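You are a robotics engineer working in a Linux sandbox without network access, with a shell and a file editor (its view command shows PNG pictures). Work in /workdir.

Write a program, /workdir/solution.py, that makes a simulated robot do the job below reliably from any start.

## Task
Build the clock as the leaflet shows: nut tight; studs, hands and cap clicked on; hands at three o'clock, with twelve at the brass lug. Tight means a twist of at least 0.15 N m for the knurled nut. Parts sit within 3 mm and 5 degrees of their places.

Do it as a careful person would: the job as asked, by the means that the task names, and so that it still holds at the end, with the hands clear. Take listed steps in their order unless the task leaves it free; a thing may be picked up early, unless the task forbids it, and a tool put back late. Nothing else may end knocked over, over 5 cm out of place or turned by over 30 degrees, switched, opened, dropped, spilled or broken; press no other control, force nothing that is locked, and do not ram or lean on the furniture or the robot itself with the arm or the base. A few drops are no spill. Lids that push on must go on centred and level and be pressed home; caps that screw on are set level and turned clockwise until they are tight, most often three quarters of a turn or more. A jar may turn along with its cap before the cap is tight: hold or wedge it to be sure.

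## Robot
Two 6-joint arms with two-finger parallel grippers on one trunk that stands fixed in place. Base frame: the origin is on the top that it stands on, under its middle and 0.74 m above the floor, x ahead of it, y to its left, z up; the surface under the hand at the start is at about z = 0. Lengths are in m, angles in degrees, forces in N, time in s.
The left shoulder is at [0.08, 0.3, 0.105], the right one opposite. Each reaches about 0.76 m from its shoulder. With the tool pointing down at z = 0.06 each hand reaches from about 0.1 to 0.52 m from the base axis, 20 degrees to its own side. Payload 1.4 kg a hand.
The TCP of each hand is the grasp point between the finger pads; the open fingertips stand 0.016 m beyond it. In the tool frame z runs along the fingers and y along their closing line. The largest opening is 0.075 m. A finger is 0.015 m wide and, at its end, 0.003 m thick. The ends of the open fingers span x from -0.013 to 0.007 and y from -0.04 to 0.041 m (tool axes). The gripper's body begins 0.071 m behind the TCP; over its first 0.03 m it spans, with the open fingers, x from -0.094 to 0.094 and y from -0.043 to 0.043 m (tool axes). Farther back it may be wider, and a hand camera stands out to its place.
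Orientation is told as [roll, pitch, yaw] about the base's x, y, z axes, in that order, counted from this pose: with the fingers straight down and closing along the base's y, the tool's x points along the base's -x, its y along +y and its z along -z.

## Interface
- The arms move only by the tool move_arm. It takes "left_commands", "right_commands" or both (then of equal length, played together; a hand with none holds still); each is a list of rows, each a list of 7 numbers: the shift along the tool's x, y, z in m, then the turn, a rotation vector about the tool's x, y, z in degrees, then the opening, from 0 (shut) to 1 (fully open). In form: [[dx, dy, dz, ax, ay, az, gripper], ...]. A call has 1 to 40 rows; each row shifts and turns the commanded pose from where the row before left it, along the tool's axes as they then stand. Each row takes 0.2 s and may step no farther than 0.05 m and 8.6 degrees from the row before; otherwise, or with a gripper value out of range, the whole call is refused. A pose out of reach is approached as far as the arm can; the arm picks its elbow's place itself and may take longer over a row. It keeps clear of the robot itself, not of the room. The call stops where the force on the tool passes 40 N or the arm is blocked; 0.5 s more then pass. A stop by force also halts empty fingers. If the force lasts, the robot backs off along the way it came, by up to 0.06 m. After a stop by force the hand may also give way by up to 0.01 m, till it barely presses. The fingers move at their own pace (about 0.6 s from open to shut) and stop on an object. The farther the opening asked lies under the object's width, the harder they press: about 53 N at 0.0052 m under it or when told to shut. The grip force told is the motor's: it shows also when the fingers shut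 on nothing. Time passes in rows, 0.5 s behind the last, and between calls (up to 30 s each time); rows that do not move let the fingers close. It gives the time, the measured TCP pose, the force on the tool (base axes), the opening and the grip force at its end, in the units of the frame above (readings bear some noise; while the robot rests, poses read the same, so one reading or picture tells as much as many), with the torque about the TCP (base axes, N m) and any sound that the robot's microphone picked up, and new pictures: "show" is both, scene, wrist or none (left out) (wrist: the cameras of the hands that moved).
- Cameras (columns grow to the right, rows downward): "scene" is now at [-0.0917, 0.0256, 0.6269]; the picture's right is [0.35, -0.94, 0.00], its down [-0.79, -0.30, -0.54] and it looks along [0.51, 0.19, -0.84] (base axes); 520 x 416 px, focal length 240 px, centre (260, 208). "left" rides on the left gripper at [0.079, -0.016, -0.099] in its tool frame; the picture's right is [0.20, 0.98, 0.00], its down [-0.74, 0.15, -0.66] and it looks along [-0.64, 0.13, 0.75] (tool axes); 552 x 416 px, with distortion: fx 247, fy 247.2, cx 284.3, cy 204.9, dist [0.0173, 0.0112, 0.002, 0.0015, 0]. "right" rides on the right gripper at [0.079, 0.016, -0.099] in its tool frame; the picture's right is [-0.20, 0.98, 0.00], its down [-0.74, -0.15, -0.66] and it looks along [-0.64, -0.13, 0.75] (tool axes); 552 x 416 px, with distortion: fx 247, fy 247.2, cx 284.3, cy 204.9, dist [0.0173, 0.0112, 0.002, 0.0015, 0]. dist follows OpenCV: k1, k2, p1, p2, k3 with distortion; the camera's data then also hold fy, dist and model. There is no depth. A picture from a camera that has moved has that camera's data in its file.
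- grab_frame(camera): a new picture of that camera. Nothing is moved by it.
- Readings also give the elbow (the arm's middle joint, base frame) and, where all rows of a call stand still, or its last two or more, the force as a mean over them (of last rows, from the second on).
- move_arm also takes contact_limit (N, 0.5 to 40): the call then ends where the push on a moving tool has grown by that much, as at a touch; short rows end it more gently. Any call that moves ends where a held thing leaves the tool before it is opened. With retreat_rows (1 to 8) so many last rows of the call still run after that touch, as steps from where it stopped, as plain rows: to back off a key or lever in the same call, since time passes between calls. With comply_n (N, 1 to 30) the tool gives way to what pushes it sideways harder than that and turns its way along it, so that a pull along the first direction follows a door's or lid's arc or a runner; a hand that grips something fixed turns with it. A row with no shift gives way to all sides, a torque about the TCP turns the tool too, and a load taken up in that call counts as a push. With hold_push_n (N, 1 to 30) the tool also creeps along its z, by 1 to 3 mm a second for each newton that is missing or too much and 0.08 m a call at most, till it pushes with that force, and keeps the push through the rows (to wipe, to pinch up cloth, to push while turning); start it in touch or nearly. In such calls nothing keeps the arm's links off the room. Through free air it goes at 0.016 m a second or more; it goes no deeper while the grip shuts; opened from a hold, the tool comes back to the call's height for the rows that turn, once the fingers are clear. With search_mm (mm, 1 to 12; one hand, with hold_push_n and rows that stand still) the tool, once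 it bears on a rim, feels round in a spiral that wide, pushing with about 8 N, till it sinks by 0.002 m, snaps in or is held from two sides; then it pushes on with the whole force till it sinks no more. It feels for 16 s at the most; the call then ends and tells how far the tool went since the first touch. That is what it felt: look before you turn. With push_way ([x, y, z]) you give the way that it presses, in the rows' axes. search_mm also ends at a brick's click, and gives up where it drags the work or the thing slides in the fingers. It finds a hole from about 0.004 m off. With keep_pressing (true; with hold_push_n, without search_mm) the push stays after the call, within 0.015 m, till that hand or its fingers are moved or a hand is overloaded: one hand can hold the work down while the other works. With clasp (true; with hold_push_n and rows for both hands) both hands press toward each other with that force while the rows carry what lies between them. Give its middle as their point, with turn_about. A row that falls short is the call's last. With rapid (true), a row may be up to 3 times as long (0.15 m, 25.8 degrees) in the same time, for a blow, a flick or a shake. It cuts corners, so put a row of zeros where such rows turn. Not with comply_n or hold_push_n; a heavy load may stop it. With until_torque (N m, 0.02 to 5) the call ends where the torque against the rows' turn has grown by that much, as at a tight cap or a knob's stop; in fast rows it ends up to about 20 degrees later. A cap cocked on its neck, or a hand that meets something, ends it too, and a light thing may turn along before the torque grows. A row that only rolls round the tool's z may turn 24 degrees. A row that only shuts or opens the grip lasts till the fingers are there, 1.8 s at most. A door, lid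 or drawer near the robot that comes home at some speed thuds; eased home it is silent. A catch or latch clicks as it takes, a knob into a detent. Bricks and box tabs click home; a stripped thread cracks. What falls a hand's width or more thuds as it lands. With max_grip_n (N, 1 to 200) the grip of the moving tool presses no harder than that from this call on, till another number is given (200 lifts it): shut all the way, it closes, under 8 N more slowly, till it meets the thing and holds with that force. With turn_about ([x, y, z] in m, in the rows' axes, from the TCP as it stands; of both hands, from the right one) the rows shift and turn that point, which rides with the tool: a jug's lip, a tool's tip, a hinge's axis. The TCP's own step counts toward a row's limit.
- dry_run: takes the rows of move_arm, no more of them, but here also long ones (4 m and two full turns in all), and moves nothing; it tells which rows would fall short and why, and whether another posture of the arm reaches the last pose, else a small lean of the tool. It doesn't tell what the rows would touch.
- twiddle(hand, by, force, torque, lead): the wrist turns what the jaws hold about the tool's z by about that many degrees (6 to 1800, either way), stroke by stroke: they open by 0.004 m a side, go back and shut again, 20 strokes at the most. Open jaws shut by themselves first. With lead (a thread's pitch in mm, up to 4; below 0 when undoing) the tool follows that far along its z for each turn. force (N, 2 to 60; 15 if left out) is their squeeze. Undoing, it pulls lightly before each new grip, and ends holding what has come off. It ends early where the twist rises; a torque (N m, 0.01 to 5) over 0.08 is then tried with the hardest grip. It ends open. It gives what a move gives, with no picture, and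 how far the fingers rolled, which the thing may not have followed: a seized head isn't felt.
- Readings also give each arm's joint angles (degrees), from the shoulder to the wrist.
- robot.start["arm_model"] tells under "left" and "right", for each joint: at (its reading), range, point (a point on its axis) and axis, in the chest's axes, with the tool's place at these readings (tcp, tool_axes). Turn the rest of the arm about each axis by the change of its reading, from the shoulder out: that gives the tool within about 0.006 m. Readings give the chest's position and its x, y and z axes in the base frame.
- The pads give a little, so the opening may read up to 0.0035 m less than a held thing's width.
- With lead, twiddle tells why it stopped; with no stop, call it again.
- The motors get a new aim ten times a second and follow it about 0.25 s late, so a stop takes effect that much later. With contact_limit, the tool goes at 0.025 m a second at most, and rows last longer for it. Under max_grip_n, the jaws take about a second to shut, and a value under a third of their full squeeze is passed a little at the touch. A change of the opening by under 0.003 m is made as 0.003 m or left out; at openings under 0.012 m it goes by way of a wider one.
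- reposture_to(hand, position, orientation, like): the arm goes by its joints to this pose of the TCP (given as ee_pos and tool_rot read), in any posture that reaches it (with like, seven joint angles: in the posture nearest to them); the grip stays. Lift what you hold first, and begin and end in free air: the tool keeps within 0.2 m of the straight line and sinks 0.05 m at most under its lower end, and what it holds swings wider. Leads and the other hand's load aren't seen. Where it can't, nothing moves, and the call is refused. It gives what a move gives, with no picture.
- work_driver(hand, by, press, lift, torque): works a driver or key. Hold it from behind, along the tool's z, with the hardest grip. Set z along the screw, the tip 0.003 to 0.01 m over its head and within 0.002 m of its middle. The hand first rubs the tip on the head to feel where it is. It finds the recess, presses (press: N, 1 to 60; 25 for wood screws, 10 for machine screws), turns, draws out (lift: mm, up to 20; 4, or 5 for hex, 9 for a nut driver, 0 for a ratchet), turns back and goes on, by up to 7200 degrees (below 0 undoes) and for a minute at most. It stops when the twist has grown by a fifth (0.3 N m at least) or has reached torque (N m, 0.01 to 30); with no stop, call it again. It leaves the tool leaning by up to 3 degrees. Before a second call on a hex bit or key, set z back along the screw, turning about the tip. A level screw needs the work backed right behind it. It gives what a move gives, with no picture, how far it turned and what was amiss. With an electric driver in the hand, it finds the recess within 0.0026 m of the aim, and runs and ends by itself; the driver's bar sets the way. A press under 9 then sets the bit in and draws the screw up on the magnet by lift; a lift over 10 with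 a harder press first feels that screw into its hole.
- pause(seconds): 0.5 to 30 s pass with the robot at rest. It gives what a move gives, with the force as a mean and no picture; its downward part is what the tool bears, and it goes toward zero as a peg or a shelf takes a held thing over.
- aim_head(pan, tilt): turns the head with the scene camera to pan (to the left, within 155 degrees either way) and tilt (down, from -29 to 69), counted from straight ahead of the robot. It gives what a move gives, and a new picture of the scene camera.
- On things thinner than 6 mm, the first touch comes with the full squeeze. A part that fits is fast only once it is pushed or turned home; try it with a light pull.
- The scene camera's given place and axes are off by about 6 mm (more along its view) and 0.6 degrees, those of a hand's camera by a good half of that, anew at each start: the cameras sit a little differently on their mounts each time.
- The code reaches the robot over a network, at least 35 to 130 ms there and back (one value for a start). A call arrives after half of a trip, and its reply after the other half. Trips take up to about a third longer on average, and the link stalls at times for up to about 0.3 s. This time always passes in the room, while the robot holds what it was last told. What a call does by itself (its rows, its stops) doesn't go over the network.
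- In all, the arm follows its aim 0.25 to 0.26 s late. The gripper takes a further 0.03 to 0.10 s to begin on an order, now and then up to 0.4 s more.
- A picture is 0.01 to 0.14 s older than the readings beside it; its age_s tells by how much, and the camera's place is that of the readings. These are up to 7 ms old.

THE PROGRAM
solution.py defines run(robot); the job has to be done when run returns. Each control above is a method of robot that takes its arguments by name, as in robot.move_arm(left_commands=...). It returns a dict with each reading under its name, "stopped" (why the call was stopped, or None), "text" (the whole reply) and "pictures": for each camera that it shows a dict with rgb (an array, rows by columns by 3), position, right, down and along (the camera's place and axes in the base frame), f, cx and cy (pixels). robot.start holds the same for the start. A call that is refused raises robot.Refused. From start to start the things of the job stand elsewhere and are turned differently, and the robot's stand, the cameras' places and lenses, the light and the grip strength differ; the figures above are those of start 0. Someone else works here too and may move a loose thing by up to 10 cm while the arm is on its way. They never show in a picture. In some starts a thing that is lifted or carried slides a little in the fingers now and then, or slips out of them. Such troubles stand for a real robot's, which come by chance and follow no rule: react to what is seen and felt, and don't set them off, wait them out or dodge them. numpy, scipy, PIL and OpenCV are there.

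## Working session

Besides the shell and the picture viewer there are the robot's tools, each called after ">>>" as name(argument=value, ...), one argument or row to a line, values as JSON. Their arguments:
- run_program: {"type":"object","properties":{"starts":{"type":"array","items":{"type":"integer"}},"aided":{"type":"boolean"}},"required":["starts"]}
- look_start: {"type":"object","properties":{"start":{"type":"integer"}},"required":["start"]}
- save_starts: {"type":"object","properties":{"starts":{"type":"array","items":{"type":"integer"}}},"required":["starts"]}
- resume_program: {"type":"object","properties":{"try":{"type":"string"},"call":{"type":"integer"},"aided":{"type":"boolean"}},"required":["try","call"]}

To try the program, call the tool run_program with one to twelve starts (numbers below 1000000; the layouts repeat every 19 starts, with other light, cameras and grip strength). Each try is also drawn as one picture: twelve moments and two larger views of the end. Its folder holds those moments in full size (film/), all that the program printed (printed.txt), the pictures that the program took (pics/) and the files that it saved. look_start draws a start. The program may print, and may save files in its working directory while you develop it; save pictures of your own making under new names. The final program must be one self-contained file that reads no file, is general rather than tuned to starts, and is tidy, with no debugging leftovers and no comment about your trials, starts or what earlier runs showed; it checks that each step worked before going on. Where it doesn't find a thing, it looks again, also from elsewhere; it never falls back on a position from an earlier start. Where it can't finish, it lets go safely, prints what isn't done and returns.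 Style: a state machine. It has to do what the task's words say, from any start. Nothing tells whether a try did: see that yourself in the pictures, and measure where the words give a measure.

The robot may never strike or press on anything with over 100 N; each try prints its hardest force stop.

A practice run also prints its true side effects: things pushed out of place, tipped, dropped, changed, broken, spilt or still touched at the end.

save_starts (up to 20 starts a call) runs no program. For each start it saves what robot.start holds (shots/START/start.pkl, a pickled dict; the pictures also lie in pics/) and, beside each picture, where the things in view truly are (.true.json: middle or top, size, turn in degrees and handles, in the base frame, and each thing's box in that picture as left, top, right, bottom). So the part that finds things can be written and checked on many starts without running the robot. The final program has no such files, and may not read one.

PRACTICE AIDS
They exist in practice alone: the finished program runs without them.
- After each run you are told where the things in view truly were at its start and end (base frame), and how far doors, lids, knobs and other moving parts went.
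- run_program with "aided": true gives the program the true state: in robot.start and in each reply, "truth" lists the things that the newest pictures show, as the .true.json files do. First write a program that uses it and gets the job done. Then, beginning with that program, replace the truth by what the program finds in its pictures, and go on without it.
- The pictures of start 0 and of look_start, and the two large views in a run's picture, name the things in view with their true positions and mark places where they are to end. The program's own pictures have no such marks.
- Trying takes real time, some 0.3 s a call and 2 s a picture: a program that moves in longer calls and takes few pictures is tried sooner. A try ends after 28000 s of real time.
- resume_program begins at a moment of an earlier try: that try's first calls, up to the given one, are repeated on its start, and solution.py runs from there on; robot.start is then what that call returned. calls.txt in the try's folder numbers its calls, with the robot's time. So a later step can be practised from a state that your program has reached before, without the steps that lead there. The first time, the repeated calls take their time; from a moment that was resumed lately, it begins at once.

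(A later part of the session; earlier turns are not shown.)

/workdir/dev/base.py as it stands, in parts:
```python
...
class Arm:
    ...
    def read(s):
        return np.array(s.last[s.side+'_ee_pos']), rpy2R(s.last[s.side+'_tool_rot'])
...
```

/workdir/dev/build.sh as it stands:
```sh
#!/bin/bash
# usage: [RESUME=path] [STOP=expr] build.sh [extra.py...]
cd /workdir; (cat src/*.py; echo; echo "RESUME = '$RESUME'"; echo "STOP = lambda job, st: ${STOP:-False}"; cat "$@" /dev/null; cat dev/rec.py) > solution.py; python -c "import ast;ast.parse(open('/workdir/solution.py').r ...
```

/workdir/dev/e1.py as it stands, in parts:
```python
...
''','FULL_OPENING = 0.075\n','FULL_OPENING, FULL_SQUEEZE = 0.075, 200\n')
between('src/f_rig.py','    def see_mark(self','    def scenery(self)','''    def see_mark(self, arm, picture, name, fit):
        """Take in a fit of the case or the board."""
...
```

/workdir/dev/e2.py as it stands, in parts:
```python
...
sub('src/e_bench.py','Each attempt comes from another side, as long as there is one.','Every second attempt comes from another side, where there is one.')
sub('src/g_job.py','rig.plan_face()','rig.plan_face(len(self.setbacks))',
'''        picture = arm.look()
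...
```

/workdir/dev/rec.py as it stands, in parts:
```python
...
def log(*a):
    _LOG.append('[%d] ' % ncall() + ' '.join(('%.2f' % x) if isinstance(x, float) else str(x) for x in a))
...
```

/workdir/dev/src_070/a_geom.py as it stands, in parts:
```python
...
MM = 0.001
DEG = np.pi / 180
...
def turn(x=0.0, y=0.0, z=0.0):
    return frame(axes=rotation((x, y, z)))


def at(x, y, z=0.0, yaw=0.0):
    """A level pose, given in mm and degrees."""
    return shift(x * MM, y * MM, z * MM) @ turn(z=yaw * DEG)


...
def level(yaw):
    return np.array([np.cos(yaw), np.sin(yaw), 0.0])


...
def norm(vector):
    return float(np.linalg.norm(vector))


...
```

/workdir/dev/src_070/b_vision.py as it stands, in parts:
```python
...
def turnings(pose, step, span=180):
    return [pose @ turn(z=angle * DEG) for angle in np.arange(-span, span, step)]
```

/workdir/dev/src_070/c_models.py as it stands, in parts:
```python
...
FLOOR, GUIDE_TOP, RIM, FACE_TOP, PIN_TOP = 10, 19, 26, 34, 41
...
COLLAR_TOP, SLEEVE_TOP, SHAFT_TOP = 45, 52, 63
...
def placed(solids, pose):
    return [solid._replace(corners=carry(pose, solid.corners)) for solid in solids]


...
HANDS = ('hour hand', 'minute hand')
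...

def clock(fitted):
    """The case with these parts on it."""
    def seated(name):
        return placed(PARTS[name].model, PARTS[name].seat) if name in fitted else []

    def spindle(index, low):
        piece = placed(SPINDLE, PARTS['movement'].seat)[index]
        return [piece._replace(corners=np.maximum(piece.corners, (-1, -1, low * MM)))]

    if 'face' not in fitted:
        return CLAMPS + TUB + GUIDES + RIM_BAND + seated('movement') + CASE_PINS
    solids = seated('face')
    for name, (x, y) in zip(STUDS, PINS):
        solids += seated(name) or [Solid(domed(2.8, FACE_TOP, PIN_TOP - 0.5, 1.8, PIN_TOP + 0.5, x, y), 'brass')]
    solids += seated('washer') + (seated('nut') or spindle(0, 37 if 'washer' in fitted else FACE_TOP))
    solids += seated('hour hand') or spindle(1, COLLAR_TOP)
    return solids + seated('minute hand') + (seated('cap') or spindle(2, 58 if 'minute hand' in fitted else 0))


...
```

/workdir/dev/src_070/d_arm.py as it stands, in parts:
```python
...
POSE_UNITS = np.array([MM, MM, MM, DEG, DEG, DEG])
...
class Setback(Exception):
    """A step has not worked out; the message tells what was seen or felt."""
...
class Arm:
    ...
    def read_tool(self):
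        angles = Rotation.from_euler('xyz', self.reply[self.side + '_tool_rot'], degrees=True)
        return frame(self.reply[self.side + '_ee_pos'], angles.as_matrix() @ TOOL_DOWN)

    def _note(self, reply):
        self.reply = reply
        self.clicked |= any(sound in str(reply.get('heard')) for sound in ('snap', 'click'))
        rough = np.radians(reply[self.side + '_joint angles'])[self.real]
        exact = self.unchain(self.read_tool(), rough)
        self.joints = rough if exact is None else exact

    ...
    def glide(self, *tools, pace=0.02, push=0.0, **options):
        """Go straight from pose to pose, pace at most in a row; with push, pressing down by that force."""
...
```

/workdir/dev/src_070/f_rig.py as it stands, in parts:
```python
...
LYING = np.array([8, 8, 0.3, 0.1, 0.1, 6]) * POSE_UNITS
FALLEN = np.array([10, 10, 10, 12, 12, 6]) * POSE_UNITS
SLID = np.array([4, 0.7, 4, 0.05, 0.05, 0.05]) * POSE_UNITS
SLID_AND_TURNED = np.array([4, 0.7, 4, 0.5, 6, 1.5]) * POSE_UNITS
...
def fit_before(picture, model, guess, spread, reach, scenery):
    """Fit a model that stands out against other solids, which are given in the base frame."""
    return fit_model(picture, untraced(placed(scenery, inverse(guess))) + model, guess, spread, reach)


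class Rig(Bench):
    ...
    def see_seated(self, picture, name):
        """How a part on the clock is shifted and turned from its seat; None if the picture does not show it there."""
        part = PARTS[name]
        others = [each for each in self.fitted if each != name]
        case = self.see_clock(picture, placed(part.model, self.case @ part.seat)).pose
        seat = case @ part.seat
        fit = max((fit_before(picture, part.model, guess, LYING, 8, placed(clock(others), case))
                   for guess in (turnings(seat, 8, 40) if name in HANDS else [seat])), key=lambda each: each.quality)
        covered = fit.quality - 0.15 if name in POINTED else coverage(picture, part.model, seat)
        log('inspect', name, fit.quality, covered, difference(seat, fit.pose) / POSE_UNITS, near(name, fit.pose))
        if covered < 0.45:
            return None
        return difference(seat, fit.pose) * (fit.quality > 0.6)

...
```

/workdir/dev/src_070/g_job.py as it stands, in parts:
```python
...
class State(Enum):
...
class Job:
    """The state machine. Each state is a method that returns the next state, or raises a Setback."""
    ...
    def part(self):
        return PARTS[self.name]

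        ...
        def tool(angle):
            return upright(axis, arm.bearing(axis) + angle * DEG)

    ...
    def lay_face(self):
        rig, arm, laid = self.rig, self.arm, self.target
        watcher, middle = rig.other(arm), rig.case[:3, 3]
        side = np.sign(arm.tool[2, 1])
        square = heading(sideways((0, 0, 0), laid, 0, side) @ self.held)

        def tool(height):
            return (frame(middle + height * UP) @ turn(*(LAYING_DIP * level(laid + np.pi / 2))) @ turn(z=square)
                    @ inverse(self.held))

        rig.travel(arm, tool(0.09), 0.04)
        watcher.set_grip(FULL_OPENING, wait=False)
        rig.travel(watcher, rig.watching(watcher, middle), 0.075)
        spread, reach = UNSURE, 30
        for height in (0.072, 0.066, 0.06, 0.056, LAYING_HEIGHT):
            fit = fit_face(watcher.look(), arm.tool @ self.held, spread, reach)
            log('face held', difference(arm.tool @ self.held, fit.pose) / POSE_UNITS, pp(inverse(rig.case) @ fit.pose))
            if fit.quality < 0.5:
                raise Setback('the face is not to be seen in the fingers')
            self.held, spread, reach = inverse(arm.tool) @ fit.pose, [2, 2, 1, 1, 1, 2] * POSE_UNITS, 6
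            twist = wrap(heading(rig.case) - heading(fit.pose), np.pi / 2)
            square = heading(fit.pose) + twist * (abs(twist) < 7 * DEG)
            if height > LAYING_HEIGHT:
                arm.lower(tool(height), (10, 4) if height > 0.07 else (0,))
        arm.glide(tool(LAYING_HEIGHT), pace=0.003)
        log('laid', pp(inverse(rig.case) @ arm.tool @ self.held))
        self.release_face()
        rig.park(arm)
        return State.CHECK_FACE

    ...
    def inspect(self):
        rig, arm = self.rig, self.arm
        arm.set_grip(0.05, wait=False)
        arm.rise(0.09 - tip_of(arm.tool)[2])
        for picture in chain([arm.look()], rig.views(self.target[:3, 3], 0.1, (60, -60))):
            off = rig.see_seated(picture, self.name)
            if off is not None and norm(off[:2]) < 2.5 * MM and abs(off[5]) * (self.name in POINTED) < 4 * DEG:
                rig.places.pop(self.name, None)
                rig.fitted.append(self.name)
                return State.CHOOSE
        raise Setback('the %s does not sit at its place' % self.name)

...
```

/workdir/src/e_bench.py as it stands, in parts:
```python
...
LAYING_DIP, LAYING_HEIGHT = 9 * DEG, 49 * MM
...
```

```bash
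cd /workdir; cat src/d_arm.py
```

```text
# ---------------------------------------------------------------- the arms and their calibration

POSE_UNITS = np.array([MM, MM, MM, DEG, DEG, DEG])
ROW_GRAIN = [0.1, 0.1, 0.1, 0.01, 0.01, 0.01] * POSE_UNITS  # the robot rounds its rows to this
FULL_OPENING, GENTLE_SQUEEZE, FULL_SQUEEZE = 0.075, 12, 200
ROLLS = np.array(sorted(range(-105, 106, 15), key=abs)) * DEG

Hull = namedtuple('Hull', 'hand forearm upper')


class Setback(Exception):
    """A step has not worked out; the message tells what was seen or felt."""


class OutOfReach(Setback):
    """An arm has not gone all the way to a pose."""


def upright(tip, yaw, lean=0.0):
    """The tool pose with the fingertips at tip, the camera looking along yaw, the fingers leaning that way."""
    return frame(tip) @ turn(z=yaw) @ turn(y=-lean) @ frame(axes=TOOL_DOWN) @ shift(z=-FINGERTIP * MM)


def leaning(tool, yaw, lean):
    """A tool pose tipped about the fingertips, so that the fingers point more along yaw."""
    return frame(tip_of(tool)) @ turn(*(-lean * level(yaw + np.pi / 2))) @ frame(-tip_of(tool)) @ tool


def squared(grasp):
    """A grasp askew of a hand's blade, as it is once the closing fingers have turned the blade their way."""
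    return frame(tip_of(grasp)) @ turn(z=-wrap(heading(grasp), np.pi)) @ frame(-tip_of(grasp)) @ grasp


def sideways(tip, yaw, dip, side):
    """The tool pose with one finger above the other, pointing along yaw and down by dip."""
    return upright(tip, yaw, np.pi / 2 - dip) @ turn(z=side * np.pi / 2)


def rim_pinch(face, yaw, dip, side, opening=32 * MM):
    """The tool pose with the fingers above and below the rim of the face, pointing at its middle."""
    radius, height = 69 * MM - opening / 2 * np.sin(dip), (4 - 8 * np.tan(dip)) * MM
    return sideways(face[:3, 3] + height * UP - radius * level(yaw), yaw, dip, side)


def rim_raised(face, yaw, dip, side):
    """The same with the rim raised and the hand more level, so that the fingers lie flat on the tipped face."""
    raised = frame(0.002 * level(yaw) + 0.028 * UP) @ face
    return rim_pinch(raised, yaw, max(dip - 11 * DEG, 12 * DEG), side, 18 * MM)


def tip_of(tool):
    return carry(tool, (0, 0, FINGERTIP * MM))


class Arm:
    """One arm. Poses are true poses: `errors` holds what is known of how its readings are off
    (six joint offsets, a shift of the whole arm, and the shift and turn of its camera's mount)."""

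    ERROR_SPREAD = np.r_[np.array([0.6, 0.7, 0.7, 3, 3, 3]) * DEG, [4 * MM] * 6, [0.4 * DEG] * 3]
    STIFFNESS = np.array([80, 80, 80, 10, 10, 10])
    WRIST = np.array([-44, 0, -166]) * MM
    HAND = np.array([(-12, 0, -25, 24), (-25, 0, -55, 34), (-30, 0, -85, 40), (-60, 0, -85, 40), (-44, 0, -130, 38),
                     (-44, 0, -170, 45), (30, 0, -110, 25), (80, 0, -105, 30)]) * MM
    BODY_EDGE = np.linspace((-94, -43, -71), (-94, 43, -71), 7) * MM

    def __init__(self, robot, side):
        self.robot, self.side, self.reply = robot, side, robot.start
        model, chest = robot.start['arm_model'][side], np.array(robot.start['chest position'])
        self.real = [i for i, axis in enumerate(model['axis']) if norm(axis) > 0.5]
        self.first = np.radians(model['at'])[self.real]
        self.limits = np.radians(model['range'])[self.real]
        self.pivots = np.array(model['point'])[self.real] + chest
        self.axes = np.array([np.array(model['axis'][i]) / norm(model['axis'][i]) for i in self.real])
        self.first_tool = frame(np.array(model['tcp']) + chest, square_up(model['tool_axes']))
        self.mount = inverse(self.read_tool()) @ Picture(robot.start['pictures'][side]).pose
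        self.errors = np.zeros(15)
        self.aim = self.read_tool()
        self.trim = np.zeros(6)
        self.grip = 1.0
        self.load = (0.0, np.zeros(3))
        self.clicked = False
        self.declined = []
        self.joints, self.way_out = self.first, [self.first]
        self._note(robot.start)

    # -- kinematics

    def _links(self, joints):
        axes, place = np.eye(3), np.zeros(3)
        pivots, directions = np.empty((6, 3)), np.empty((6, 3))
        for i in range(6):
            pivots[i], directions[i] = axes @ self.pivots[i] + place, axes @ self.axes[i]
            axes = axes @ rotation(self.axes[i] * (joints[i] - self.first[i]))
            place = pivots[i] - axes @ self.pivots[i]
        return frame(place, axes) @ self.first_tool, pivots, directions

    def chain(self, joints):
        """The tool pose at these joint angles, and the Jacobian."""
        tool, pivots, directions = self._links(joints)
        return tool, np.vstack([np.cross(directions, tool[:3, 3] - pivots).T, directions.T])

    def hull(self, joints):
        """Balls (x, y, z, radius) that fill the hand with its wrist, the forearm and the upper arm."""
        offsets, moved = self._offsets(joints, self.errors)
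        tool, pivots, _ = self._links(joints + offsets)
        hand = np.vstack([np.c_[carry(tool, self.HAND[:, :3]), self.HAND[:, 3]], (*pivots[4], 0.045)])
        links = [np.c_[np.linspace(pivots[i], pivots[i - 1], 6), [0.045] * 6] for i in (3, 2)]
        return Hull(*(balls + np.r_[moved, 0] for balls in (hand, *links)))

    def unchain(self, tool, joints):
        """Joint angles near the given ones that give this tool pose, or None."""
        for _ in range(25):
            now, jacobian = self.chain(joints)
            miss = np.r_[tool[:3, 3] - now[:3, 3], rotation_vector(tool @ now.T)]
            if np.abs(miss).max() < 2e-5:
                return joints
            step = jacobian.T @ np.linalg.solve(jacobian @ jacobian.T + 1e-6 * np.eye(6), miss)
            joints = joints + step * min(1, 0.4 / np.abs(step).max())
        return None

    def _offsets(self, joints, errors):
        """Joint offsets, with the wrist's sag under the gripper's weight, and the arm's shift."""
        tool, jacobian = self.chain(joints)
        lever = -(jacobian[2] + np.cross(jacobian[3:].T, tool[:3, :3] @ (-0.044, 0, -0.1))[:, 2])
        sag = np.array([0, 0, 0, 0.1, 0.05, 0]) * lever
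        drift = self.chain(self.first + errors[:6])[0][:3, 3] - self.first_tool[:3, 3]
        return errors[:6] + sag, errors[6:9] - drift

    def tool_at(self, joints, errors=None):
        offsets, moved = self._offsets(joints, self.errors if errors is None else errors)
        return frame(moved) @ self.chain(joints + offsets)[0]

    def camera_at(self, joints, errors):
        return self.tool_at(joints, errors) @ nudge(np.eye(4), errors[9:]) @ self.mount

    def solve(self, tool, seed=None):
        """The joint readings at which the tool truly has this pose, or None."""
        joints = self.joints if seed is None else seed
        for _ in range(2):
            offsets, moved = self._offsets(joints, self.errors)
            joints = self.unchain(frame(-moved) @ tool, joints + offsets)
            if joints is None:
                return None
            joints = joints - offsets
        return joints

    def margin(self, joints):
        """How far the joints are from their nearest limit, both as they read and as they truly stand."""
        if joints is None:
            return -np.pi
        both = np.array([joints, joints + self.errors[:6]])
        return float(np.minimum(both - self.limits[:, 0], self.limits[:, 1] - both).min())

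    def leeway(self, joints):
        """The same for planning: the elbow is to stay bent, since an arm stretched out sways."""
        return -np.pi if joints is None else min(self.margin(joints), joints[2] - 27 * DEG)

    def has_declined(self, tool):
        """Whether the robot, which keeps clear of its own body, has fallen short of a pose much like this one."""
        steps = (difference(tool, each) for each in self.declined)
        return any(norm(step[:3]) < 0.03 and norm(step[3:]) < 35 * DEG for step in steps)

    def cramped(self, point):
        """Whether a point is so close to the shoulder that the hand has to lean away from it."""
        return norm((point - self.pivots[0])[:2]) < 0.12

    def bearing(self, point):
        return float(np.arctan2(point[1] - self.pivots[0, 1], point[0] - self.pivots[0, 0]))

    def posture(self, tool):
        """The joint readings for a pose, with the elbow up."""
        bearing = self.bearing(carry(tool, self.WRIST))
        local = rotation((0, 0, -bearing)) @ tool[:3, :3]
        pitch, swerve = np.arctan2(local[0, 2], local[2, 2]) % (2 * np.pi), np.arcsin(np.clip(local[1, 2], -1, 1))
        roll = heading(rotation((swerve, 0, 0)) @ rotation((0, -pitch, 0)) @ local)
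        mirror = np.sign(self.axes[0, 2])
        seed = np.array([mirror * bearing, 0.5, 1.6, pitch - 2.1, np.pi / 2 - mirror * swerve, mirror * roll])
        if abs(roll) > self.limits[5, 1] + 5 * DEG:
            return None
        return self.solve(tool, seed)

    def drawn_in(self, joints):
        """The posture with the same hand, lifted and close to the shoulder."""
        inward = joints.copy()
        inward[1:4] = 7 * DEG, 93 * DEG, joints[1:4].sum() - 100 * DEG
        return np.clip(inward, self.limits[:, 0] + 4 * DEG, self.limits[:, 1] - 4 * DEG)

    # -- readings

    def read_tool(self):
        angles = Rotation.from_euler('xyz', self.reply[self.side + '_tool_rot'], degrees=True)
        return frame(self.reply[self.side + '_ee_pos'], angles.as_matrix() @ TOOL_DOWN)

    def _note(self, reply):
        self.reply = reply
        self.clicked |= any(sound in str(reply.get('heard')) for sound in ('snap', 'click'))
        rough = np.radians(reply[self.side + '_joint angles'])[self.real]
        exact = self.unchain(self.read_tool(), rough)
        self.joints = rough if exact is None else exact

    @property
    def tool(self):
        return self.tool_at(self.joints)

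    def lowest(self, tool):
        """The height of the lowest point of the fingers at a pose."""
        return min(carry(tool, finger.corners)[:, 2].min() for finger in fingertips(self.opening))

    @property
    def opening(self):
        return self.reply[self.side + '_opening']

    @property
    def borne(self):
        """The upward force on the hand."""
        return self.reply[self.side + '_force'][2]

    @property
    def twist(self):
        """The torque on the hand about the upright."""
        return self.reply[self.side + '_ft_torque'][2]

    def look(self):
        picture = Picture(self.robot.grab_frame(camera=self.side)['pictures'][self.side])
        picture.joints, picture.opening = self.joints, self.opening
        return self.locate(picture)

    def locate(self, picture):
        """Place a picture's camera, and the gripper before it, by what is now known of the arm's errors."""
        picture.pose, tool = self.camera_at(picture.joints, self.errors), self.tool_at(picture.joints)
        picture.cover = [carry(tool, piece) for piece in gripper_shape(picture.opening)]
        return picture

    # -- moving

    def _send(self, aims, rest=1, **options):
        """Send the arm through these poses of its readings. False where a torque asked for has ended it."""
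        rows, last = [], self.aim
        for aim in aims:
            step = difference(last, aim)
            pieces = int(max(norm(step[:3]) / 0.045, norm(step[3:]) / (8.4 * DEG))) + 1
            rows += [nudge(last, step * piece / pieces) for piece in range(1, pieces + 1)]
            last = aim
        rows += [last] * rest
        for first in range(0, len(rows), 40):
            commands = []
            for row in rows[first:first + 40]:
                step = np.round(difference(self.aim, row) / ROW_GRAIN) * ROW_GRAIN
                commands.append([*map(float, step[:3]), *map(float, np.degrees(step[3:])), self.grip])
                self.aim = nudge(self.aim, step)
            self._note(self.robot.move_arm(**{self.side + '_commands': commands}, **options))
            stopped = self.reply['stopped']
            if stopped or 'out of reach' in self.reply['text']:
                self.aim = self.read_tool()
                if not stopped:
                    self.declined.append(last)
                    raise OutOfReach('the %s hand cannot reach the place' % self.side)
                if 'torque grew' not in stopped:
                    raise Setback('the %s hand was %s' % (self.side, stopped.split(';')[0]))
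                return False
        return True

    def _aim_for(self, joints, push=0.0):
        """What to command so that the soft joints come to these readings, bearing the load and pressing down."""
        tool, jacobian = self.chain(joints)
        wrench = sum(force * np.r_[UP, np.cross(tool[:3, :3] @ point, UP)]
                     for force, point in (self.load, (-push, (0, 0, FINGERTIP * MM))))
        return self.chain(joints + self.trim + jacobian.T @ wrench / self.STIFFNESS)[0]

    def glide(self, *tools, pace=0.02, push=0.0, **options):
        """Go straight from pose to pose, pace at most in a row; with push, pressing down by that force."""
        joints, aims = self.joints, [self.aim]
        for tool in tools:
            joints = self.solve(tool, joints)
            if self.margin(joints) < 0:
                raise Setback('the %s hand cannot reach the place' % self.side)
            start, step = aims[-1], difference(aims[-1], self._aim_for(joints, push))
            count = int(max(norm(step[:3]) / pace, norm(step[3:]) / (8.3 * DEG))) + 1
            aims += [nudge(start, step * i / count) for i in range(1, count + 1)]
        return self._send(aims[1:], **options)

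    def swing(self, *postures):
        """Go from posture to posture by way of the joints, and no lower than the straight lines between them."""
        aims, self.trim = [], np.zeros(6)
        for start, end in zip((self.joints, *postures), postures):
            ends = self.chain(start)[0], self.chain(end)[0]
            count = int(max(norm(difference(*ends)[:3]) / 0.022, np.abs(end - start).max() / (5.5 * DEG))) + 2
            for share in np.arange(1, count + 1) / count:
                share = share - 0.6 * np.sin(2 * np.pi * share) / (2 * np.pi)
                between = start + (end - start) * share
                tool = self.chain(between)[0]
                dip = ends[0][2, 3] * (1 - share) + ends[1][2, 3] * share - tool[2, 3]
                raised = self.unchain(shift(z=max(0, dip)) @ tool, between)
                aims.append(self._aim_for(raised if self.margin(raised) > 2 * DEG else between))
        self._send(aims, rest=6 if postures[-1][2] < 40 * DEG else 1)

    def correct(self, tool, gain=0.5):
        """Allow from now on for how far the joints' friction has left the tool from this pose."""
        self.trim = np.clip(self.trim + gain * (self.solve(tool) - self.joints), -3 * DEG, 3 * DEG)

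    def settle(self, tool, within=0.6 * MM):
        """Go to a pose close by, again and again until the fingertips are there."""
        for _ in range(6):
            self.glide(tool, pace=0.01, rest=0)
            miss = tip_of(self.tool) - tip_of(tool)
            log('   settle', (miss / MM).round(1))
            if max(norm(miss[:2]), 0.7 * abs(miss[2])) < within:
                return True
            self.correct(tool)
        return False

    def lower(self, tool, heights=(10, 4), within=0.6 * MM):
        """Come down to a pose in steps (mm above it), correcting on the way."""
        for height in heights:
            stop = shift(z=height * MM) @ tool
            self.glide(stop, pace=0.01, rest=0)
            self.correct(stop)
        return self.settle(tool, within)

    def touch(self, tool, deepest):
        """Feel down from a pose in short steps until the hand stalls; tells whether something bears it."""
        heights = []
        for depth in np.arange(0, deepest, 2 * MM):
            self.glide(shift(z=-depth) @ tool, pace=0.003, rest=0)
            stalled = sum(height - self.tool[2, 3] < 0.7 * MM for height in heights)
            heights.append(self.tool[2, 3])
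            log('   touch', depth / MM, (self.tool[2, 3] - tool[2, 3] + depth) / MM, self.reply[self.side + '_force'])
            if stalled and 2 * stalled + self.borne > 6.5:
                return True
        return False

    def rise(self, height):
        """Lift the hand straight up by this much, or as far as the arm reaches. Where the robot finds its own body
        in the way, the hand leaves as it has come."""
        tools = (shift(z=part) @ self.tool for part in np.arange(height, 0, -0.004))
        tool = next((tool for tool in tools if self.margin(self.solve(tool)) > 1.5 * DEG), None)
        if tool is None:
            return
        try:
            self.glide(tool, rest=0)
        except OutOfReach:
            if norm((self.tool_at(self.way_out[0]) - self.tool)[:2, 3]) > 0.05:
                raise
            self.swing(*self.way_out)

    def set_grip(self, width, wait=True, squeeze=FULL_SQUEEZE):
        self.grip = float(np.clip(width / FULL_OPENING, 0, 1))
        if wait:
            self._send([], rest=3, max_grip_n=squeeze)

    def holds(self, width):
        return self.grip == 0 and -3.6 * MM < self.opening - width < 1.2 * MM


class Calibration:
    """A Kalman filter over both arms' errors and the places of the things that stand still."""

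    def __init__(self, arms):
        self.arms = {arm.side: (arm, slice(15 * i, 15 * i + 15)) for i, arm in enumerate(arms)}
        self.state = np.zeros(30)
        self.doubt = np.diag(np.tile(Arm.ERROR_SPREAD, 2) ** 2)
        self.marks = {}

    def add_mark(self, name, pose):
        """Start, or start again, to follow a thing that lies flat on the table."""
        if name not in self.marks:
            self.marks[name] = slice(len(self.state), len(self.state) + 3)
            self.state, self.doubt = np.pad(self.state, (0, 3)), np.pad(self.doubt, (0, 3))
        own = self.marks[name]
        self.state[own] = *pose[:2, 3], heading(pose)
        self.doubt[own], self.doubt[:, own] = 0, 0
        self.doubt[own, own] = np.diag([15 * MM, 15 * MM, 4 * DEG]) ** 2

    def loosen(self, name):
        """Allow for a thing having been nudged."""
        self.doubt[self.marks[name], self.marks[name]] += np.diag([2 * MM, 2 * MM, 1.5 * DEG]) ** 2

    def mark(self, name, state=None):
        x, y, yaw = (self.state if state is None else state)[self.marks[name]]
        return shift(x, y) @ turn(z=yaw)

    def _update(self, misfit, noise):
        state = self.state
        for _ in range(2):
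            now = misfit(state)
            rates = np.array([misfit(state + 1e-5 * unit) - now for unit in np.eye(len(state))]).T / 1e-5
            spread = rates @ self.doubt @ rates.T + noise
            gain = self.doubt @ rates.T @ np.linalg.inv(spread)
            surprise = now + rates @ (self.state - state)
            state = self.state - gain @ surprise
        if surprise @ np.linalg.solve(spread, surprise) > 60:
            return False
        self.state, self.doubt = state, self.doubt - gain @ spread @ gain.T
        for arm, own in self.arms.values():
            arm.errors = self.state[own].copy()
        return True

    def saw_mark(self, arm, name, picture, fit):
        own, seen = self.arms[arm.side][1], inverse(picture.pose) @ fit.pose
        noise = np.linalg.inv(fit.weight + np.eye(6)) + np.diag(([0.5, 0.5, 0.3, 0.15, 0.15, 0.2] * POSE_UNITS) ** 2)
        return self._update(lambda state: difference(self.mark(name, state),
                                                     arm.camera_at(picture.joints, state[own]) @ seen), noise)

    def saw_fingers(self, arm, picture, fit):
        own, seen = self.arms[arm.side][1], inverse(picture.pose) @ fit.pose
        noise = 2 * np.linalg.inv(fit.weight[:3, :3] + np.eye(3)) + np.eye(3) * (0.15 * MM) ** 2
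        return self._update(lambda state: (nudge(np.eye(4), state[own][9:]) @ arm.mount @ seen)[:3, 3], noise)
```

```bash
cd /workdir; python - <<'EOF'
import re
p='src/f_rig.py'; s=open(p).read()
s=s.replace("""SLID = np.array""","""RIDING = np.array([2, 2, 2, 3, 3, 2]) * POSE_UNITS
SLID = np.array""",1)
old=s[s.index("        seat = case @ part.seat\n        fit = max((fit_before(picture, part.model, guess, LYING, 8"):s.index("        covered = fit.quality - 0.15")]
new='''        seat, scenery = case @ part.seat, placed(clock(others), case)
        guesses = [(guess, LYING) for guess in (turnings(seat, 8, 40) if name in HANDS else [seat])]
        if name == 'movement':
            guesses += [(pose, RIDING) for pose in on_guides(seat)]
        fit = max((fit_before(picture, part.model, guess, spread, 8, scenery) for guess, spread in guesses),
                  key=lambda each: each.quality)
'''
s=s.replace(old,new,1)
open(p,'w').write(s)
p='src/c_models.py'; s=open(p).read()
s=s.replace('''def clock(fitted):''','''def on_guides(seat):
    """The poses of the movement with one side or another left riding on the case's guides."""
    return [seat @ at(0, 0, (GUIDE_TOP - FLOOR) / 2) @ turn(*(8 * DEG * level(yaw * DEG))) for yaw in range(0, 360, 90)]


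def clock(fitted):''',1)
open(p,'w').write(s)
p='src/g_job.py'; s=open(p).read()
s=s.replace('''            off = rig.see_seated(picture, self.name)
            if off is not None and norm(off[:2])''','''            off = rig.see_seated(picture, self.name)
            if off is not None and norm(off[3:5]) > 4 * DEG:
                raise Setback('the %s sits askew' % self.name)
            if off is not None and norm(off[:2])''',1)
s=s.replace('''        arm.glide(tool(LAYING_HEIGHT), pace=0.003)
        log('laid\'''','''        if fit.pose[2, 3] > (SHAFT_TOP - 3) * MM:
            raise Setback('the face does not go down over the spindle')
        arm.glide(tool(LAYING_HEIGHT), pace=0.003)
        log('laid\'''',1)
open(p,'w').write(s)
EOF
diff -r src dev/src_070; cat src/a_geom.py | sed -n 20,108p
cat > /tmp/hook_renote.py <<'EOF'

_job_run = Job.run
def _hooked(self, state=State.SURVEY):
    for arm in (self.rig.left, self.rig.right):
        arm._note(self.robot.start); arm.aim = arm.read_tool(); arm.trim = np.zeros(6)
    return _job_run(self, state)
Job.run = _hooked
EOF
RESUME=/workdir/runs/071_start153/ck_98_INSPECT.pkl STOP="'face' in job.rig.fitted" dev/build.sh /tmp/hook_renote.py
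```

```text
diff -r src/c_models.py dev/src_070/c_models.py
129,133d128
< def on_guides(seat):
<     """The poses of the movement with one side or another left riding on the case's guides."""
<     return [seat @ at(0, 0, (GUIDE_TOP - FLOOR) / 2) @ turn(*(8 * DEG * level(yaw * DEG))) for yaw in range(0, 360, 90)]
< 
< 
diff -r src/f_rig.py dev/src_070/f_rig.py
9d8
< RIDING = np.array([2, 2, 2, 3, 3, 2]) * POSE_UNITS
220,225c219,221
<         seat, scenery = case @ part.seat, placed(clock(others), case)
<         guesses = [(guess, LYING) for guess in (turnings(seat, 8, 40) if name in HANDS else [seat])]
<         if name == 'movement':
<             guesses += [(pose, RIDING) for pose in on_guides(seat)]
<         fit = max((fit_before(picture, part.model, guess, spread, 8, scenery) for guess, spread in guesses),
<                   key=lambda each: each.quality)
---
>         seat = case @ part.seat
>         fit = max((fit_before(picture, part.model, guess, LYING, 8, placed(clock(others), case))
>                    for guess in (turnings(seat, 8, 40) if name in HANDS else [seat])), key=lambda each: each.quality)
diff -r src/g_job.py dev/src_070/g_job.py
518,519d517
<         if fit.pose[2, 3] > (SHAFT_TOP - 3) * MM:
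<             raise Setback('the face does not go down over the spindle')
575,576d572
<             if off is not None and norm(off[3:5]) > 4 * DEG:
<                 raise Setback('the %s sits askew' % self.name)


# ---------------------------------------------------------------- geometry

def rotation(vector):
    return cv2.Rodrigues(np.asarray(vector, float))[0]


def rotation_vector(matrix):
    return Rotation.from_matrix(matrix[:3, :3]).as_rotvec()


def frame(place=(0, 0, 0), axes=np.eye(3)):
    pose = np.eye(4)
    pose[:3, :3], pose[:3, 3] = axes, place
    return pose


def shift(x=0.0, y=0.0, z=0.0):
    return frame((x, y, z))


def turn(x=0.0, y=0.0, z=0.0):
    return frame(axes=rotation((x, y, z)))


def at(x, y, z=0.0, yaw=0.0):
    """A level pose, given in mm and degrees."""
    return shift(x * MM, y * MM, z * MM) @ turn(z=yaw * DEG)


def inverse(pose):
    return frame(-pose[:3, :3].T @ pose[:3, 3], pose[:3, :3].T)


def carry(pose, points):
    return np.asarray(points, float) @ pose[:3, :3].T + pose[:3, 3]


def nudge(pose, step):
    """The pose shifted by step[:3] and turned by step[3:], both in its own axes."""
    return pose @ frame(step[:3], rotation(step[3:]))


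def difference(start, end):
    """The step that nudges start to end."""
    between = inverse(start) @ end
    return np.r_[between[:3, 3], rotation_vector(between)]


def heading(pose):
    return np.arctan2(pose[1, 0], pose[0, 0])


def tilt(pose):
    return float(np.arccos(np.clip(pose[2, 2], -1, 1)))


def levelled(pose):
    return frame(pose[:3, 3]) @ turn(z=heading(pose))


def level(yaw):
    return np.array([np.cos(yaw), np.sin(yaw), 0.0])


def wrap(angle, period=2 * np.pi):
    return (angle + period / 2) % period - period / 2


def norm(vector):
    return float(np.linalg.norm(vector))


def post_gaps(balls, posts):
    """The least distance between balls (x, y, z, radius) and upright cylinders (x, y, radius, top)."""
    across = np.linalg.norm(balls[:, None, :2] - posts[:, :2], axis=2) - posts[:, 2]
    above = balls[:, 2:3] - posts[:, 3]
    return (np.hypot(np.maximum(across, 0), np.maximum(above, 0)) - balls[:, 3:]).min(initial=1)


def ball_gaps(balls, others):
    return (np.linalg.norm(balls[:, None, :3] - others[:, :3], axis=2) - balls[:, 3:] - others[:, 3]).min()


def square_up(columns):
    u, _, vt = np.linalg.svd(np.array(columns, float).T)
    return u @ vt
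```

>>> resume_program(
  try="070_start153",
  call=83,
  aided=true,
)

```text
start 153: the program ran to its end; ended at 319 s after 122 calls; force stops 0; side effects: none; picture: runs/073_start153/film.png
truly, at the start (base frame, m): clock movement middle [0.462, -0.032, 0.027], turned 131.0 degrees; poured clock face middle [0.325, 0.348, 0.034], turned -82.0 degrees; washer middle [0.358, 0.006, 0.018], turned -83.0 degrees; knurled nut middle [0.365, -0.054, 0.019], turned -83.0 degrees; hour hand middle [0.319, -0.006, 0.019], turned -83.0 degrees; minute hand middle [0.289, -0.093, 0.019], turned 7.0 degrees; centre cap middle [0.372, -0.113, 0.021], turned -83.0 degrees; drying puck middle [0.325, 0.348, 0.015], turned -102.0 degrees; clock case middle [0.357, 0.15, 0.021], turned -90.0 degrees; long frame rail middle [0.332, 0.505, 0.011], turned 0.0 degrees; peg board middle [0.307, -0.06, 0.01], turned -83.0 degrees; short frame rail middle [0.332, 0.554, 0.011], turned 0.0 degrees; clock leaflet middle [0.676, 0.197, 0.133], turned -91.0 degrees; long frame rail middle [0.332, 0.603, 0.011], turned 0.0 degrees; short frame rail middle [0.332, 0.652, 0.011], turned 0.0 degrees
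truly, at the end (base frame, m): clock movement middle [0.332, 0.151, 0.037], turned -90.0 degrees; poured clock face middle [0.337, 0.151, 0.03], turned -90.0 degrees; washer middle [0.358, 0.006, 0.018], turned -83.0 degrees; knurled nut middle [0.365, -0.054, 0.019], turned -83.0 degrees; hour stud middle [0.238, -0.002, 0.022], turned -83.0 degrees; hour stud middle [0.254, -0.133, 0.022], turned -83.0 degrees; hour hand middle [0.319, -0.006, 0.019], turned -83.0 degrees; minute hand middle [0.289, -0.093, 0.019], turned 7.0 degrees; centre cap middle [0.372, -0.113, 0.021], turned -83.0 degrees; clock case middle [0.357, 0.15, 0.021], turned -90.0 degrees; drying puck middle [0.325, 0.348, 0.015], turned -102.0 degrees; peg board middle [0.307, -0.06, 0.01], turned -83.0 degrees; clock leaflet middle [0.676, 0.197, 0.133], turned -91.0 degrees; long frame rail middle [0.332, 0.505, 0.011], turned 0.0 degrees; short frame rail middle [0.332, 0.554, 0.011], turned 0.0 degrees
Setback: the movement sits askew.
```

```bash
cd /workdir; grep -v "settle\|touch\|peck" runs/073_start153/log.txt | cut -c1-260 | head -90
```

```text
[98] ===== INSPECT movement t=161
[100] clock 0.80 [ 0.52 -0.32 -0.22  0.15  0.08 -0.06] T<[357. 150.  21.] -90.0 0 [ 0. 41.]>
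[100] inspect movement 0.90 0.75 [-2.21 -0.13  4.32 -0.73  8.02 -0.27] T<[334. 150.  41.] -90.0 8 [10. 72.]>
[100] SETBACK movement the movement sits askew
[100] ===== RECOVER movement t=162
[100] recover left tip [332.3 149.7  91. ] F [1.1, 0.0, 0.8] T [0.01, 0.02, 0.02] open 50.0 0.10
[101] TRUTH movement [([0.334, 0.15, 0.041], -90.0, 8, [0.01, 0.072])]
[104] travel left via 0 room 0.00 height 58.00
[106] scan {'case': [(0.59, 333.0, 150.0), (0.41, 276.0, -33.0)], 'board': [(0.89, 306.0, -60.0), (0.51, 354.0, 150.0)], 'face': [(0.51, 321.0, 345.0), (0.19, 264.0, 390.0)], 'movement': [(0.55, 339.0, 156.0), (0.42, 270.0, 303.0)], 'leaflet': [(0.56, 579.0, 2
[106] ===== FIND movement t=171
[106] travel left via 0 room 0.00 height 58.00
[108] movement 0.50 0.81 [336.2 150.6  12.9] [ 0.4  8.3 -0.3]
[108] find movement 0.81 [336.2 150.6  12.9] [ 0.4  8.3 -0.3] T<[334. 150.  41.] -90.0 8 [10. 72.]>
[108] ===== PICK movement t=178
[108] travel left via 0 room 0.00 height 82.89
[110] see movement 0.88 326 [-0.66  1.92  0.02 -0.41 -8.33  0.07] T<[334. 150.  41.] -90.0 8 [10. 72.]>
[116] see movement 0.85 406 [-1.16 -0.83 -0.2  -0.37 -8.33 -0.08] T<[334. 150.  41.] -90.0 8 [10. 72.]>
[117] grip left tip [338.2 152.5  32.8] F [-0.1, -0.3, 0.7] T [0.0, 0.02, 0.01] open 8.6 24.00
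[118] grip left tip [338.2 152.5  32.8] F [0.1, -0.3, -0.1] T [0.02, 0.02, 0.03] open 8.6 23.80
[119] see movement 0.85 315 [ 0.36  0.09  0.65 -0.27 -8.51 -0.32] T<[335. 151.  41.] -90.0 8 [10. 72.]>
[119] held [-0.2  0.3 36.8] [179.9   0.2 152. ]
[120] ===== HAND_OVER movement t=190
[120] travel left via 0 room 0.00 height 79.54
[126] put left tip [189.4 119.8  22. ] F [0.4, -1.7, 6.1] T [0.0, 0.15, -0.01] open 8.6 23.60
[129] ===== EXAMINE movement t=202
[129] ===== PICK movement t=202
[129] travel left via 0 room 0.00 height 70.00
[131] see movement 0.95 360 [-0.96  0.81  0.57  0.01  0.04 -0.01] T<[185. 125.  27.] -116.0 0 [ 0. 53.]>
[138]   ground off 2.60
[139] see movement 0.83 483 [-1.39 -0.05 -0.66 -0.03 -0.04 -0.05] T<[185. 125.  27.] -116.0 0 [ 0. 53.]>
[147] see movement 0.87 476 [-0.16 -0.24 -0.63 -0.04 -0.02 -0.1 ] T<[185. 125.  27.] -116.0 0 [ 0. 53.]>
[148] grip left tip [184.6 124.    5.1] F [-0.3, 0.2, -0.2] T [0.01, -0.04, 0.04] open 55.8 10.40
[149] grip left tip [184.4 123.7   5.1] F [-0.1, 0.5, 0.0] T [0.04, -0.03, -0.02] open 55.1 58.30
[150] see movement 0.82 391 [ 0.41  0.05 -0.44 -0.14 -0.24  0.06] T<[185. 125.  27.] -116.0 0 [ 0. 53.]>
[150] held [-4.2  0.  17. ] [180.    0.1 180. ]
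[151] ===== SET_ON movement t=223
[151] travel left via 0 room 0.00 height 60.03
[153] clock 0.78 [ 0.35  0.53 -0.37  0.02  0.08 -0.19] T<[357. 150.  21.] -90.0 0 [ 0. 41.]>
[153] in hand 0.75 0.91 395 [-0.56 -0.05  1.72  0.65  0.43  0.13] T<[332. 151.  64.] -91.0 1 [37. 91.]>
[153]   SLID
[153] mark left case 0.78 [ 0.35  0.53 -0.37  0.02  0.08 -0.19]
[153]    taken True [337.9 152.2   0. ] [ 0.   0.  -0.6] T<[357. 150.  21.] -90.0 0 [ 0. 41.]>
[157] clock 0.78 [-0.3  -0.55 -0.47  0.11  0.18  0.01] T<[357. 150.  21.] -90.0 0 [ 0. 41.]>
[157] in hand 0.86 0.85 397 [-0.05 -0.07  0.07  0.25 -0.07  0.21] T<[333. 151.  46.] -90.0 1 [19. 73.]>
[157]   caught [1.19 0.84] spot [0. 0.] miss [0.88 0.24] aim [0. 0.]
[161] clock 0.79 [-0.54 -0.93 -0.49  0.07  0.08 -0.05] T<[357. 150.  21.] -90.0 0 [ 0. 41.]>
[161] in hand 0.86 0.87 397 [-0.02 -0.04  0.07  0.18  0.13  0.23] T<[332. 151.  46.] -90.0 1 [19. 73.]>
[161]   caught [0.28 0.61] spot [0. 0.] miss [-0.13 -0.07] aim [-0.62 -0.17]
[164] ===== LET_GO movement t=237
[165]   seated 1.26
[168] ===== INSPECT movement t=241
[170] clock 0.83 [-0.24 -0.7   0.08 -0.03  0.13 -0.13] T<[357. 150.  21.] -90.0 0 [ 0. 41.]>
[170] inspect movement 0.88 0.73 [-0.51 -0.75 -0.06 -0.62  1.29 -0.32] T<[333. 150.  37.] -90.0 0 [10. 63.]>
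[170] ===== CHOOSE movement t=242
[170] ===== FIND face t=242
[170] travel left via 0 room 0.00 height 80.00
[172] face 0.98 0.76 0.97 [324.9 353.8  29.4] [0.2 0.4 7. ] T<[325. 348.  34.] -82.0 0 [30. 38.]>
[172] find face 0.97 [324.9 353.8  29.4] [0.2 0.4 7. ] T<[325. 348.  34.] -82.0 0 [30. 38.]>
[172] ===== LIFT_FACE face t=246
[172] face plans [(17, 'right', -1, 57, 24, 49), (18, 'right', -1, 57, 19, 49), (19, 'right', -1, 57, 28, 49), (21, 'right', -1, 57, 33, 49)]
[172] travel left via 0 room 0.00 height 54.41
[173] travel right via 0 room 0.00 height 110.00
[175] face by holder 0.71 268 [-0.8  -8.95  2.7   0.69  0.54 -0.26]
[177] at rim [ 0.4  -1.3  -2.73 -0.01 -0.19  0.36]
[181] lifted right tip [289.4 285.7  99.6] F [0.5, 1.8, -3.0] T [-0.05, 0.02, 0.02] open 7.9 60.20
[181] ===== LAY_FACE face t=273
[181] travel right via 0 room 0.00 height 120.00
[182] travel left via 0 room 0.00 height 155.00
[184] face 0.92 0.90 0.91 [338.9 158.3  93.9] [-7.1  5.2 -0.3] T<[337. 159.  99.] -89.0 9 [ 77. 121.]>
[184] face held [ 1.27  6.44 -1.9  -0.71 -0.92  0.43] [ 1.   6.2 93.9] [-7.1  5.2  0.2]
[191] face 0.88 0.87 0.88 [339.1 151.6  71.7] [-6.9  5.6 -0.9] T<[337. 152.  77.] -90.0 9 [55. 99.]>
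[191] face held [ 1.21 -0.04 -0.1   0.1   0.04 -0.01] [ 1.3 -0.6 71.7] [-6.9  5.6 -0.4]
[197] face 0.89 0.89 0.89 [338.4 152.5  65. ] [-7.1  5.6 -0.8] T<[337. 153.  70.] -90.0 9 [48. 93.]>
[197] face held [ 0.47 -0.11 -0.24 -0.05 -0.09  0.02] [ 0.5  0.3 65. ] [-7.1  5.6 -0.2]
[205] face 0.87 0.86 0.87 [338.1 151.9  58. ] [-7.1  5.9 -1.1] T<[337. 152.  63.] -90.0 9 [41. 86.]>
[205] face held [ 0.49  0.12 -0.21 -0.07  0.03 -0.06] [ 0.2 -0.3 58. ] [-7.1  5.9 -0.6]
[213] face 0.87 0.92 0.88 [337.4 152.6  55.4] [-7.   5.9 -0.9] T<[336. 153.  61.] -90.0 9 [38. 83.]>
[213] face held [-0.23  0.21 -0.04  0.02  0.07  0.08] [-0.4  0.5 55.4] [-7.   5.9 -0.3]
[214] laid [-1.5  0.7 52.4] [-6.7  5.8 -0.2]
[217] travel right via 0 room 0.00 height 58.00
[218] ===== CHECK_FACE face t=317
[218] travel left via 0 room 0.00 height 80.00
[220] face 0.92 0.55 0.88 [338.2 151.6  24.7] [ 0.1  0.2 -0.2] T<[337. 151.  30.] -90.0 0 [26. 34.]>
[220] face 0.48 0.38 0.46 [334.5 148.   37.7] [-0.7  5.6 -0.3] T<[337. 151.  30.] -90.0 0 [26. 34.]>
[220] face lies [ 0.3 -0.5 24.7] [0.1 0.2 0.4]
[220] ===== CHOOSE face t=319
```

```bash
cd /workdir; cat > /tmp/hook_skip.py <<'EOF'

_job_run = Job.run
def _hooked(self, state=State.SURVEY):
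    for arm in (self.rig.left, self.rig.right):
        arm._note(self.robot.start); arm.aim = arm.read_tool(); arm.trim = np.zeros(6)
    self.rig.places.pop('movement', None); self.rig.fitted.append('movement')
    return _job_run(self, State.CHOOSE)
Job.run = _hooked
EOF
RESUME=/workdir/runs/071_start153/ck_98_INSPECT.pkl STOP="'face' in job.rig.fitted" dev/build.sh /tmp/hook_skip.py
```

```text
(no output)
```

>>> resume_program(
  try="070_start153",
  call=83,
  aided=true,
)

```text
start 153: the program ran to its end; ended at 541 s after 408 calls; force stops 0; side effects: none; picture: runs/074_start153/film.png
truly, at the start (base frame, m): clock movement middle [0.462, -0.032, 0.027], turned 131.0 degrees; poured clock face middle [0.325, 0.348, 0.034], turned -82.0 degrees; washer middle [0.358, 0.006, 0.018], turned -83.0 degrees; knurled nut middle [0.365, -0.054, 0.019], turned -83.0 degrees; hour hand middle [0.319, -0.006, 0.019], turned -83.0 degrees; minute hand middle [0.289, -0.093, 0.019], turned 7.0 degrees; centre cap middle [0.372, -0.113, 0.021], turned -83.0 degrees; drying puck middle [0.325, 0.348, 0.015], turned -102.0 degrees; clock case middle [0.357, 0.15, 0.021], turned -90.0 degrees; long frame rail middle [0.332, 0.505, 0.011], turned 0.0 degrees; peg board middle [0.307, -0.06, 0.01], turned -83.0 degrees; short frame rail middle [0.332, 0.554, 0.011], turned 0.0 degrees; clock leaflet middle [0.676, 0.197, 0.133], turned -91.0 degrees; long frame rail middle [0.332, 0.603, 0.011], turned 0.0 degrees; short frame rail middle [0.332, 0.652, 0.011], turned 0.0 degrees
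truly, at the end (base frame, m): clock movement middle [0.334, 0.15, 0.041], turned -90.0 degrees; poured clock face middle [0.314, 0.34, 0.034], turned -88.0 degrees; washer middle [0.358, 0.006, 0.018], turned -83.0 degrees; knurled nut middle [0.365, -0.054, 0.019], turned -83.0 degrees; hour stud middle [0.254, -0.133, 0.022], turned -83.0 degrees; hour hand middle [0.319, -0.006, 0.019], turned -83.0 degrees; minute hand middle [0.289, -0.093, 0.019], turned 7.0 degrees; centre cap middle [0.372, -0.113, 0.021], turned -83.0 degrees; long frame rail middle [0.332, 0.505, 0.011], turned 0.0 degrees; short frame rail middle [0.332, 0.554, 0.011], turned 0.0 degrees; long frame rail middle [0.332, 0.603, 0.011], turned 0.0 degrees; short frame rail middle [0.332, 0.652, 0.011], turned 0.0 degrees; drying puck middle [0.325, 0.347, 0.015], turned -103.0 degrees; peg board middle [0.307, -0.06, 0.01], turned -83.0 degrees; back board middle [0.332, 0.83, 0.016], turned -90.0 degrees; clock case middle [0.357, 0.15, 0.021], turned -90.0 degrees
Setback: the face does not go down over the spindle.
Setback: the face does not go down over the spindle.
Setback: the face does not go down over the spindle.
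Setback: the face does not go down over the spindle.
Setback: the face does not go down over the spindle.
Setback: the face does not go down over the spindle.
Setback: the face does not go down over the spindle.
Setback: the face does not go down over the spindle.
Setback: the face does not go down over the spindle.
Setback: the face does not go down over the spindle.
Setback: the face does not go down over the spindle.
Setback: the face does not go down over the spindle.
Not fitted: face, washer, nut, stud at 12, stud at 3, stud at 6, stud at 9, hour hand, minute hand, cap.
What went wrong: the face does not go down over the spindle.
```

```bash
cd /workdir; python dev/final.py; wc -l solution.py; diff solution.py dev/final_070.py; cp solution.py dev/final_075.py; rm -rf dev/src_075; cp -r src dev/src_075
```

```text
once: []
2114 lines
2114 solution.py
457,461d456
< def on_guides(seat):
<     """The poses of the movement with one side or another left riding on the case's guides."""
<     return [seat @ at(0, 0, (GUIDE_TOP - FLOOR) / 2) @ turn(*(8 * DEG * level(yaw * DEG))) for yaw in range(0, 360, 90)]
< 
< 
1284d1278
< RIDING = np.array([2, 2, 2, 3, 3, 2]) * POSE_UNITS
1482,1487c1476,1478
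<         seat, scenery = case @ part.seat, placed(clock(others), case)
<         guesses = [(guess, LYING) for guess in (turnings(seat, 8, 40) if name in HANDS else [seat])]
<         if name == 'movement':
<             guesses += [(pose, RIDING) for pose in on_guides(seat)]
<         fit = max((fit_before(picture, part.model, guess, spread, 8, scenery) for guess, spread in guesses),
<                   key=lambda each: each.quality)
---
>         seat = case @ part.seat
>         fit = max((fit_before(picture, part.model, guess, LYING, 8, placed(clock(others), case))
>                    for guess in (turnings(seat, 8, 40) if name in HANDS else [seat])), key=lambda each: each.quality)
1998,1999d1988
<         if fit.pose[2, 3] > (SHAFT_TOP - 3) * MM:
<             raise Setback('the face does not go down over the spindle')
2051,2052d2039
<             if off is not None and norm(off[3:5]) > 4 * DEG:
<                 raise Setback('the %s sits askew' % self.name)
```

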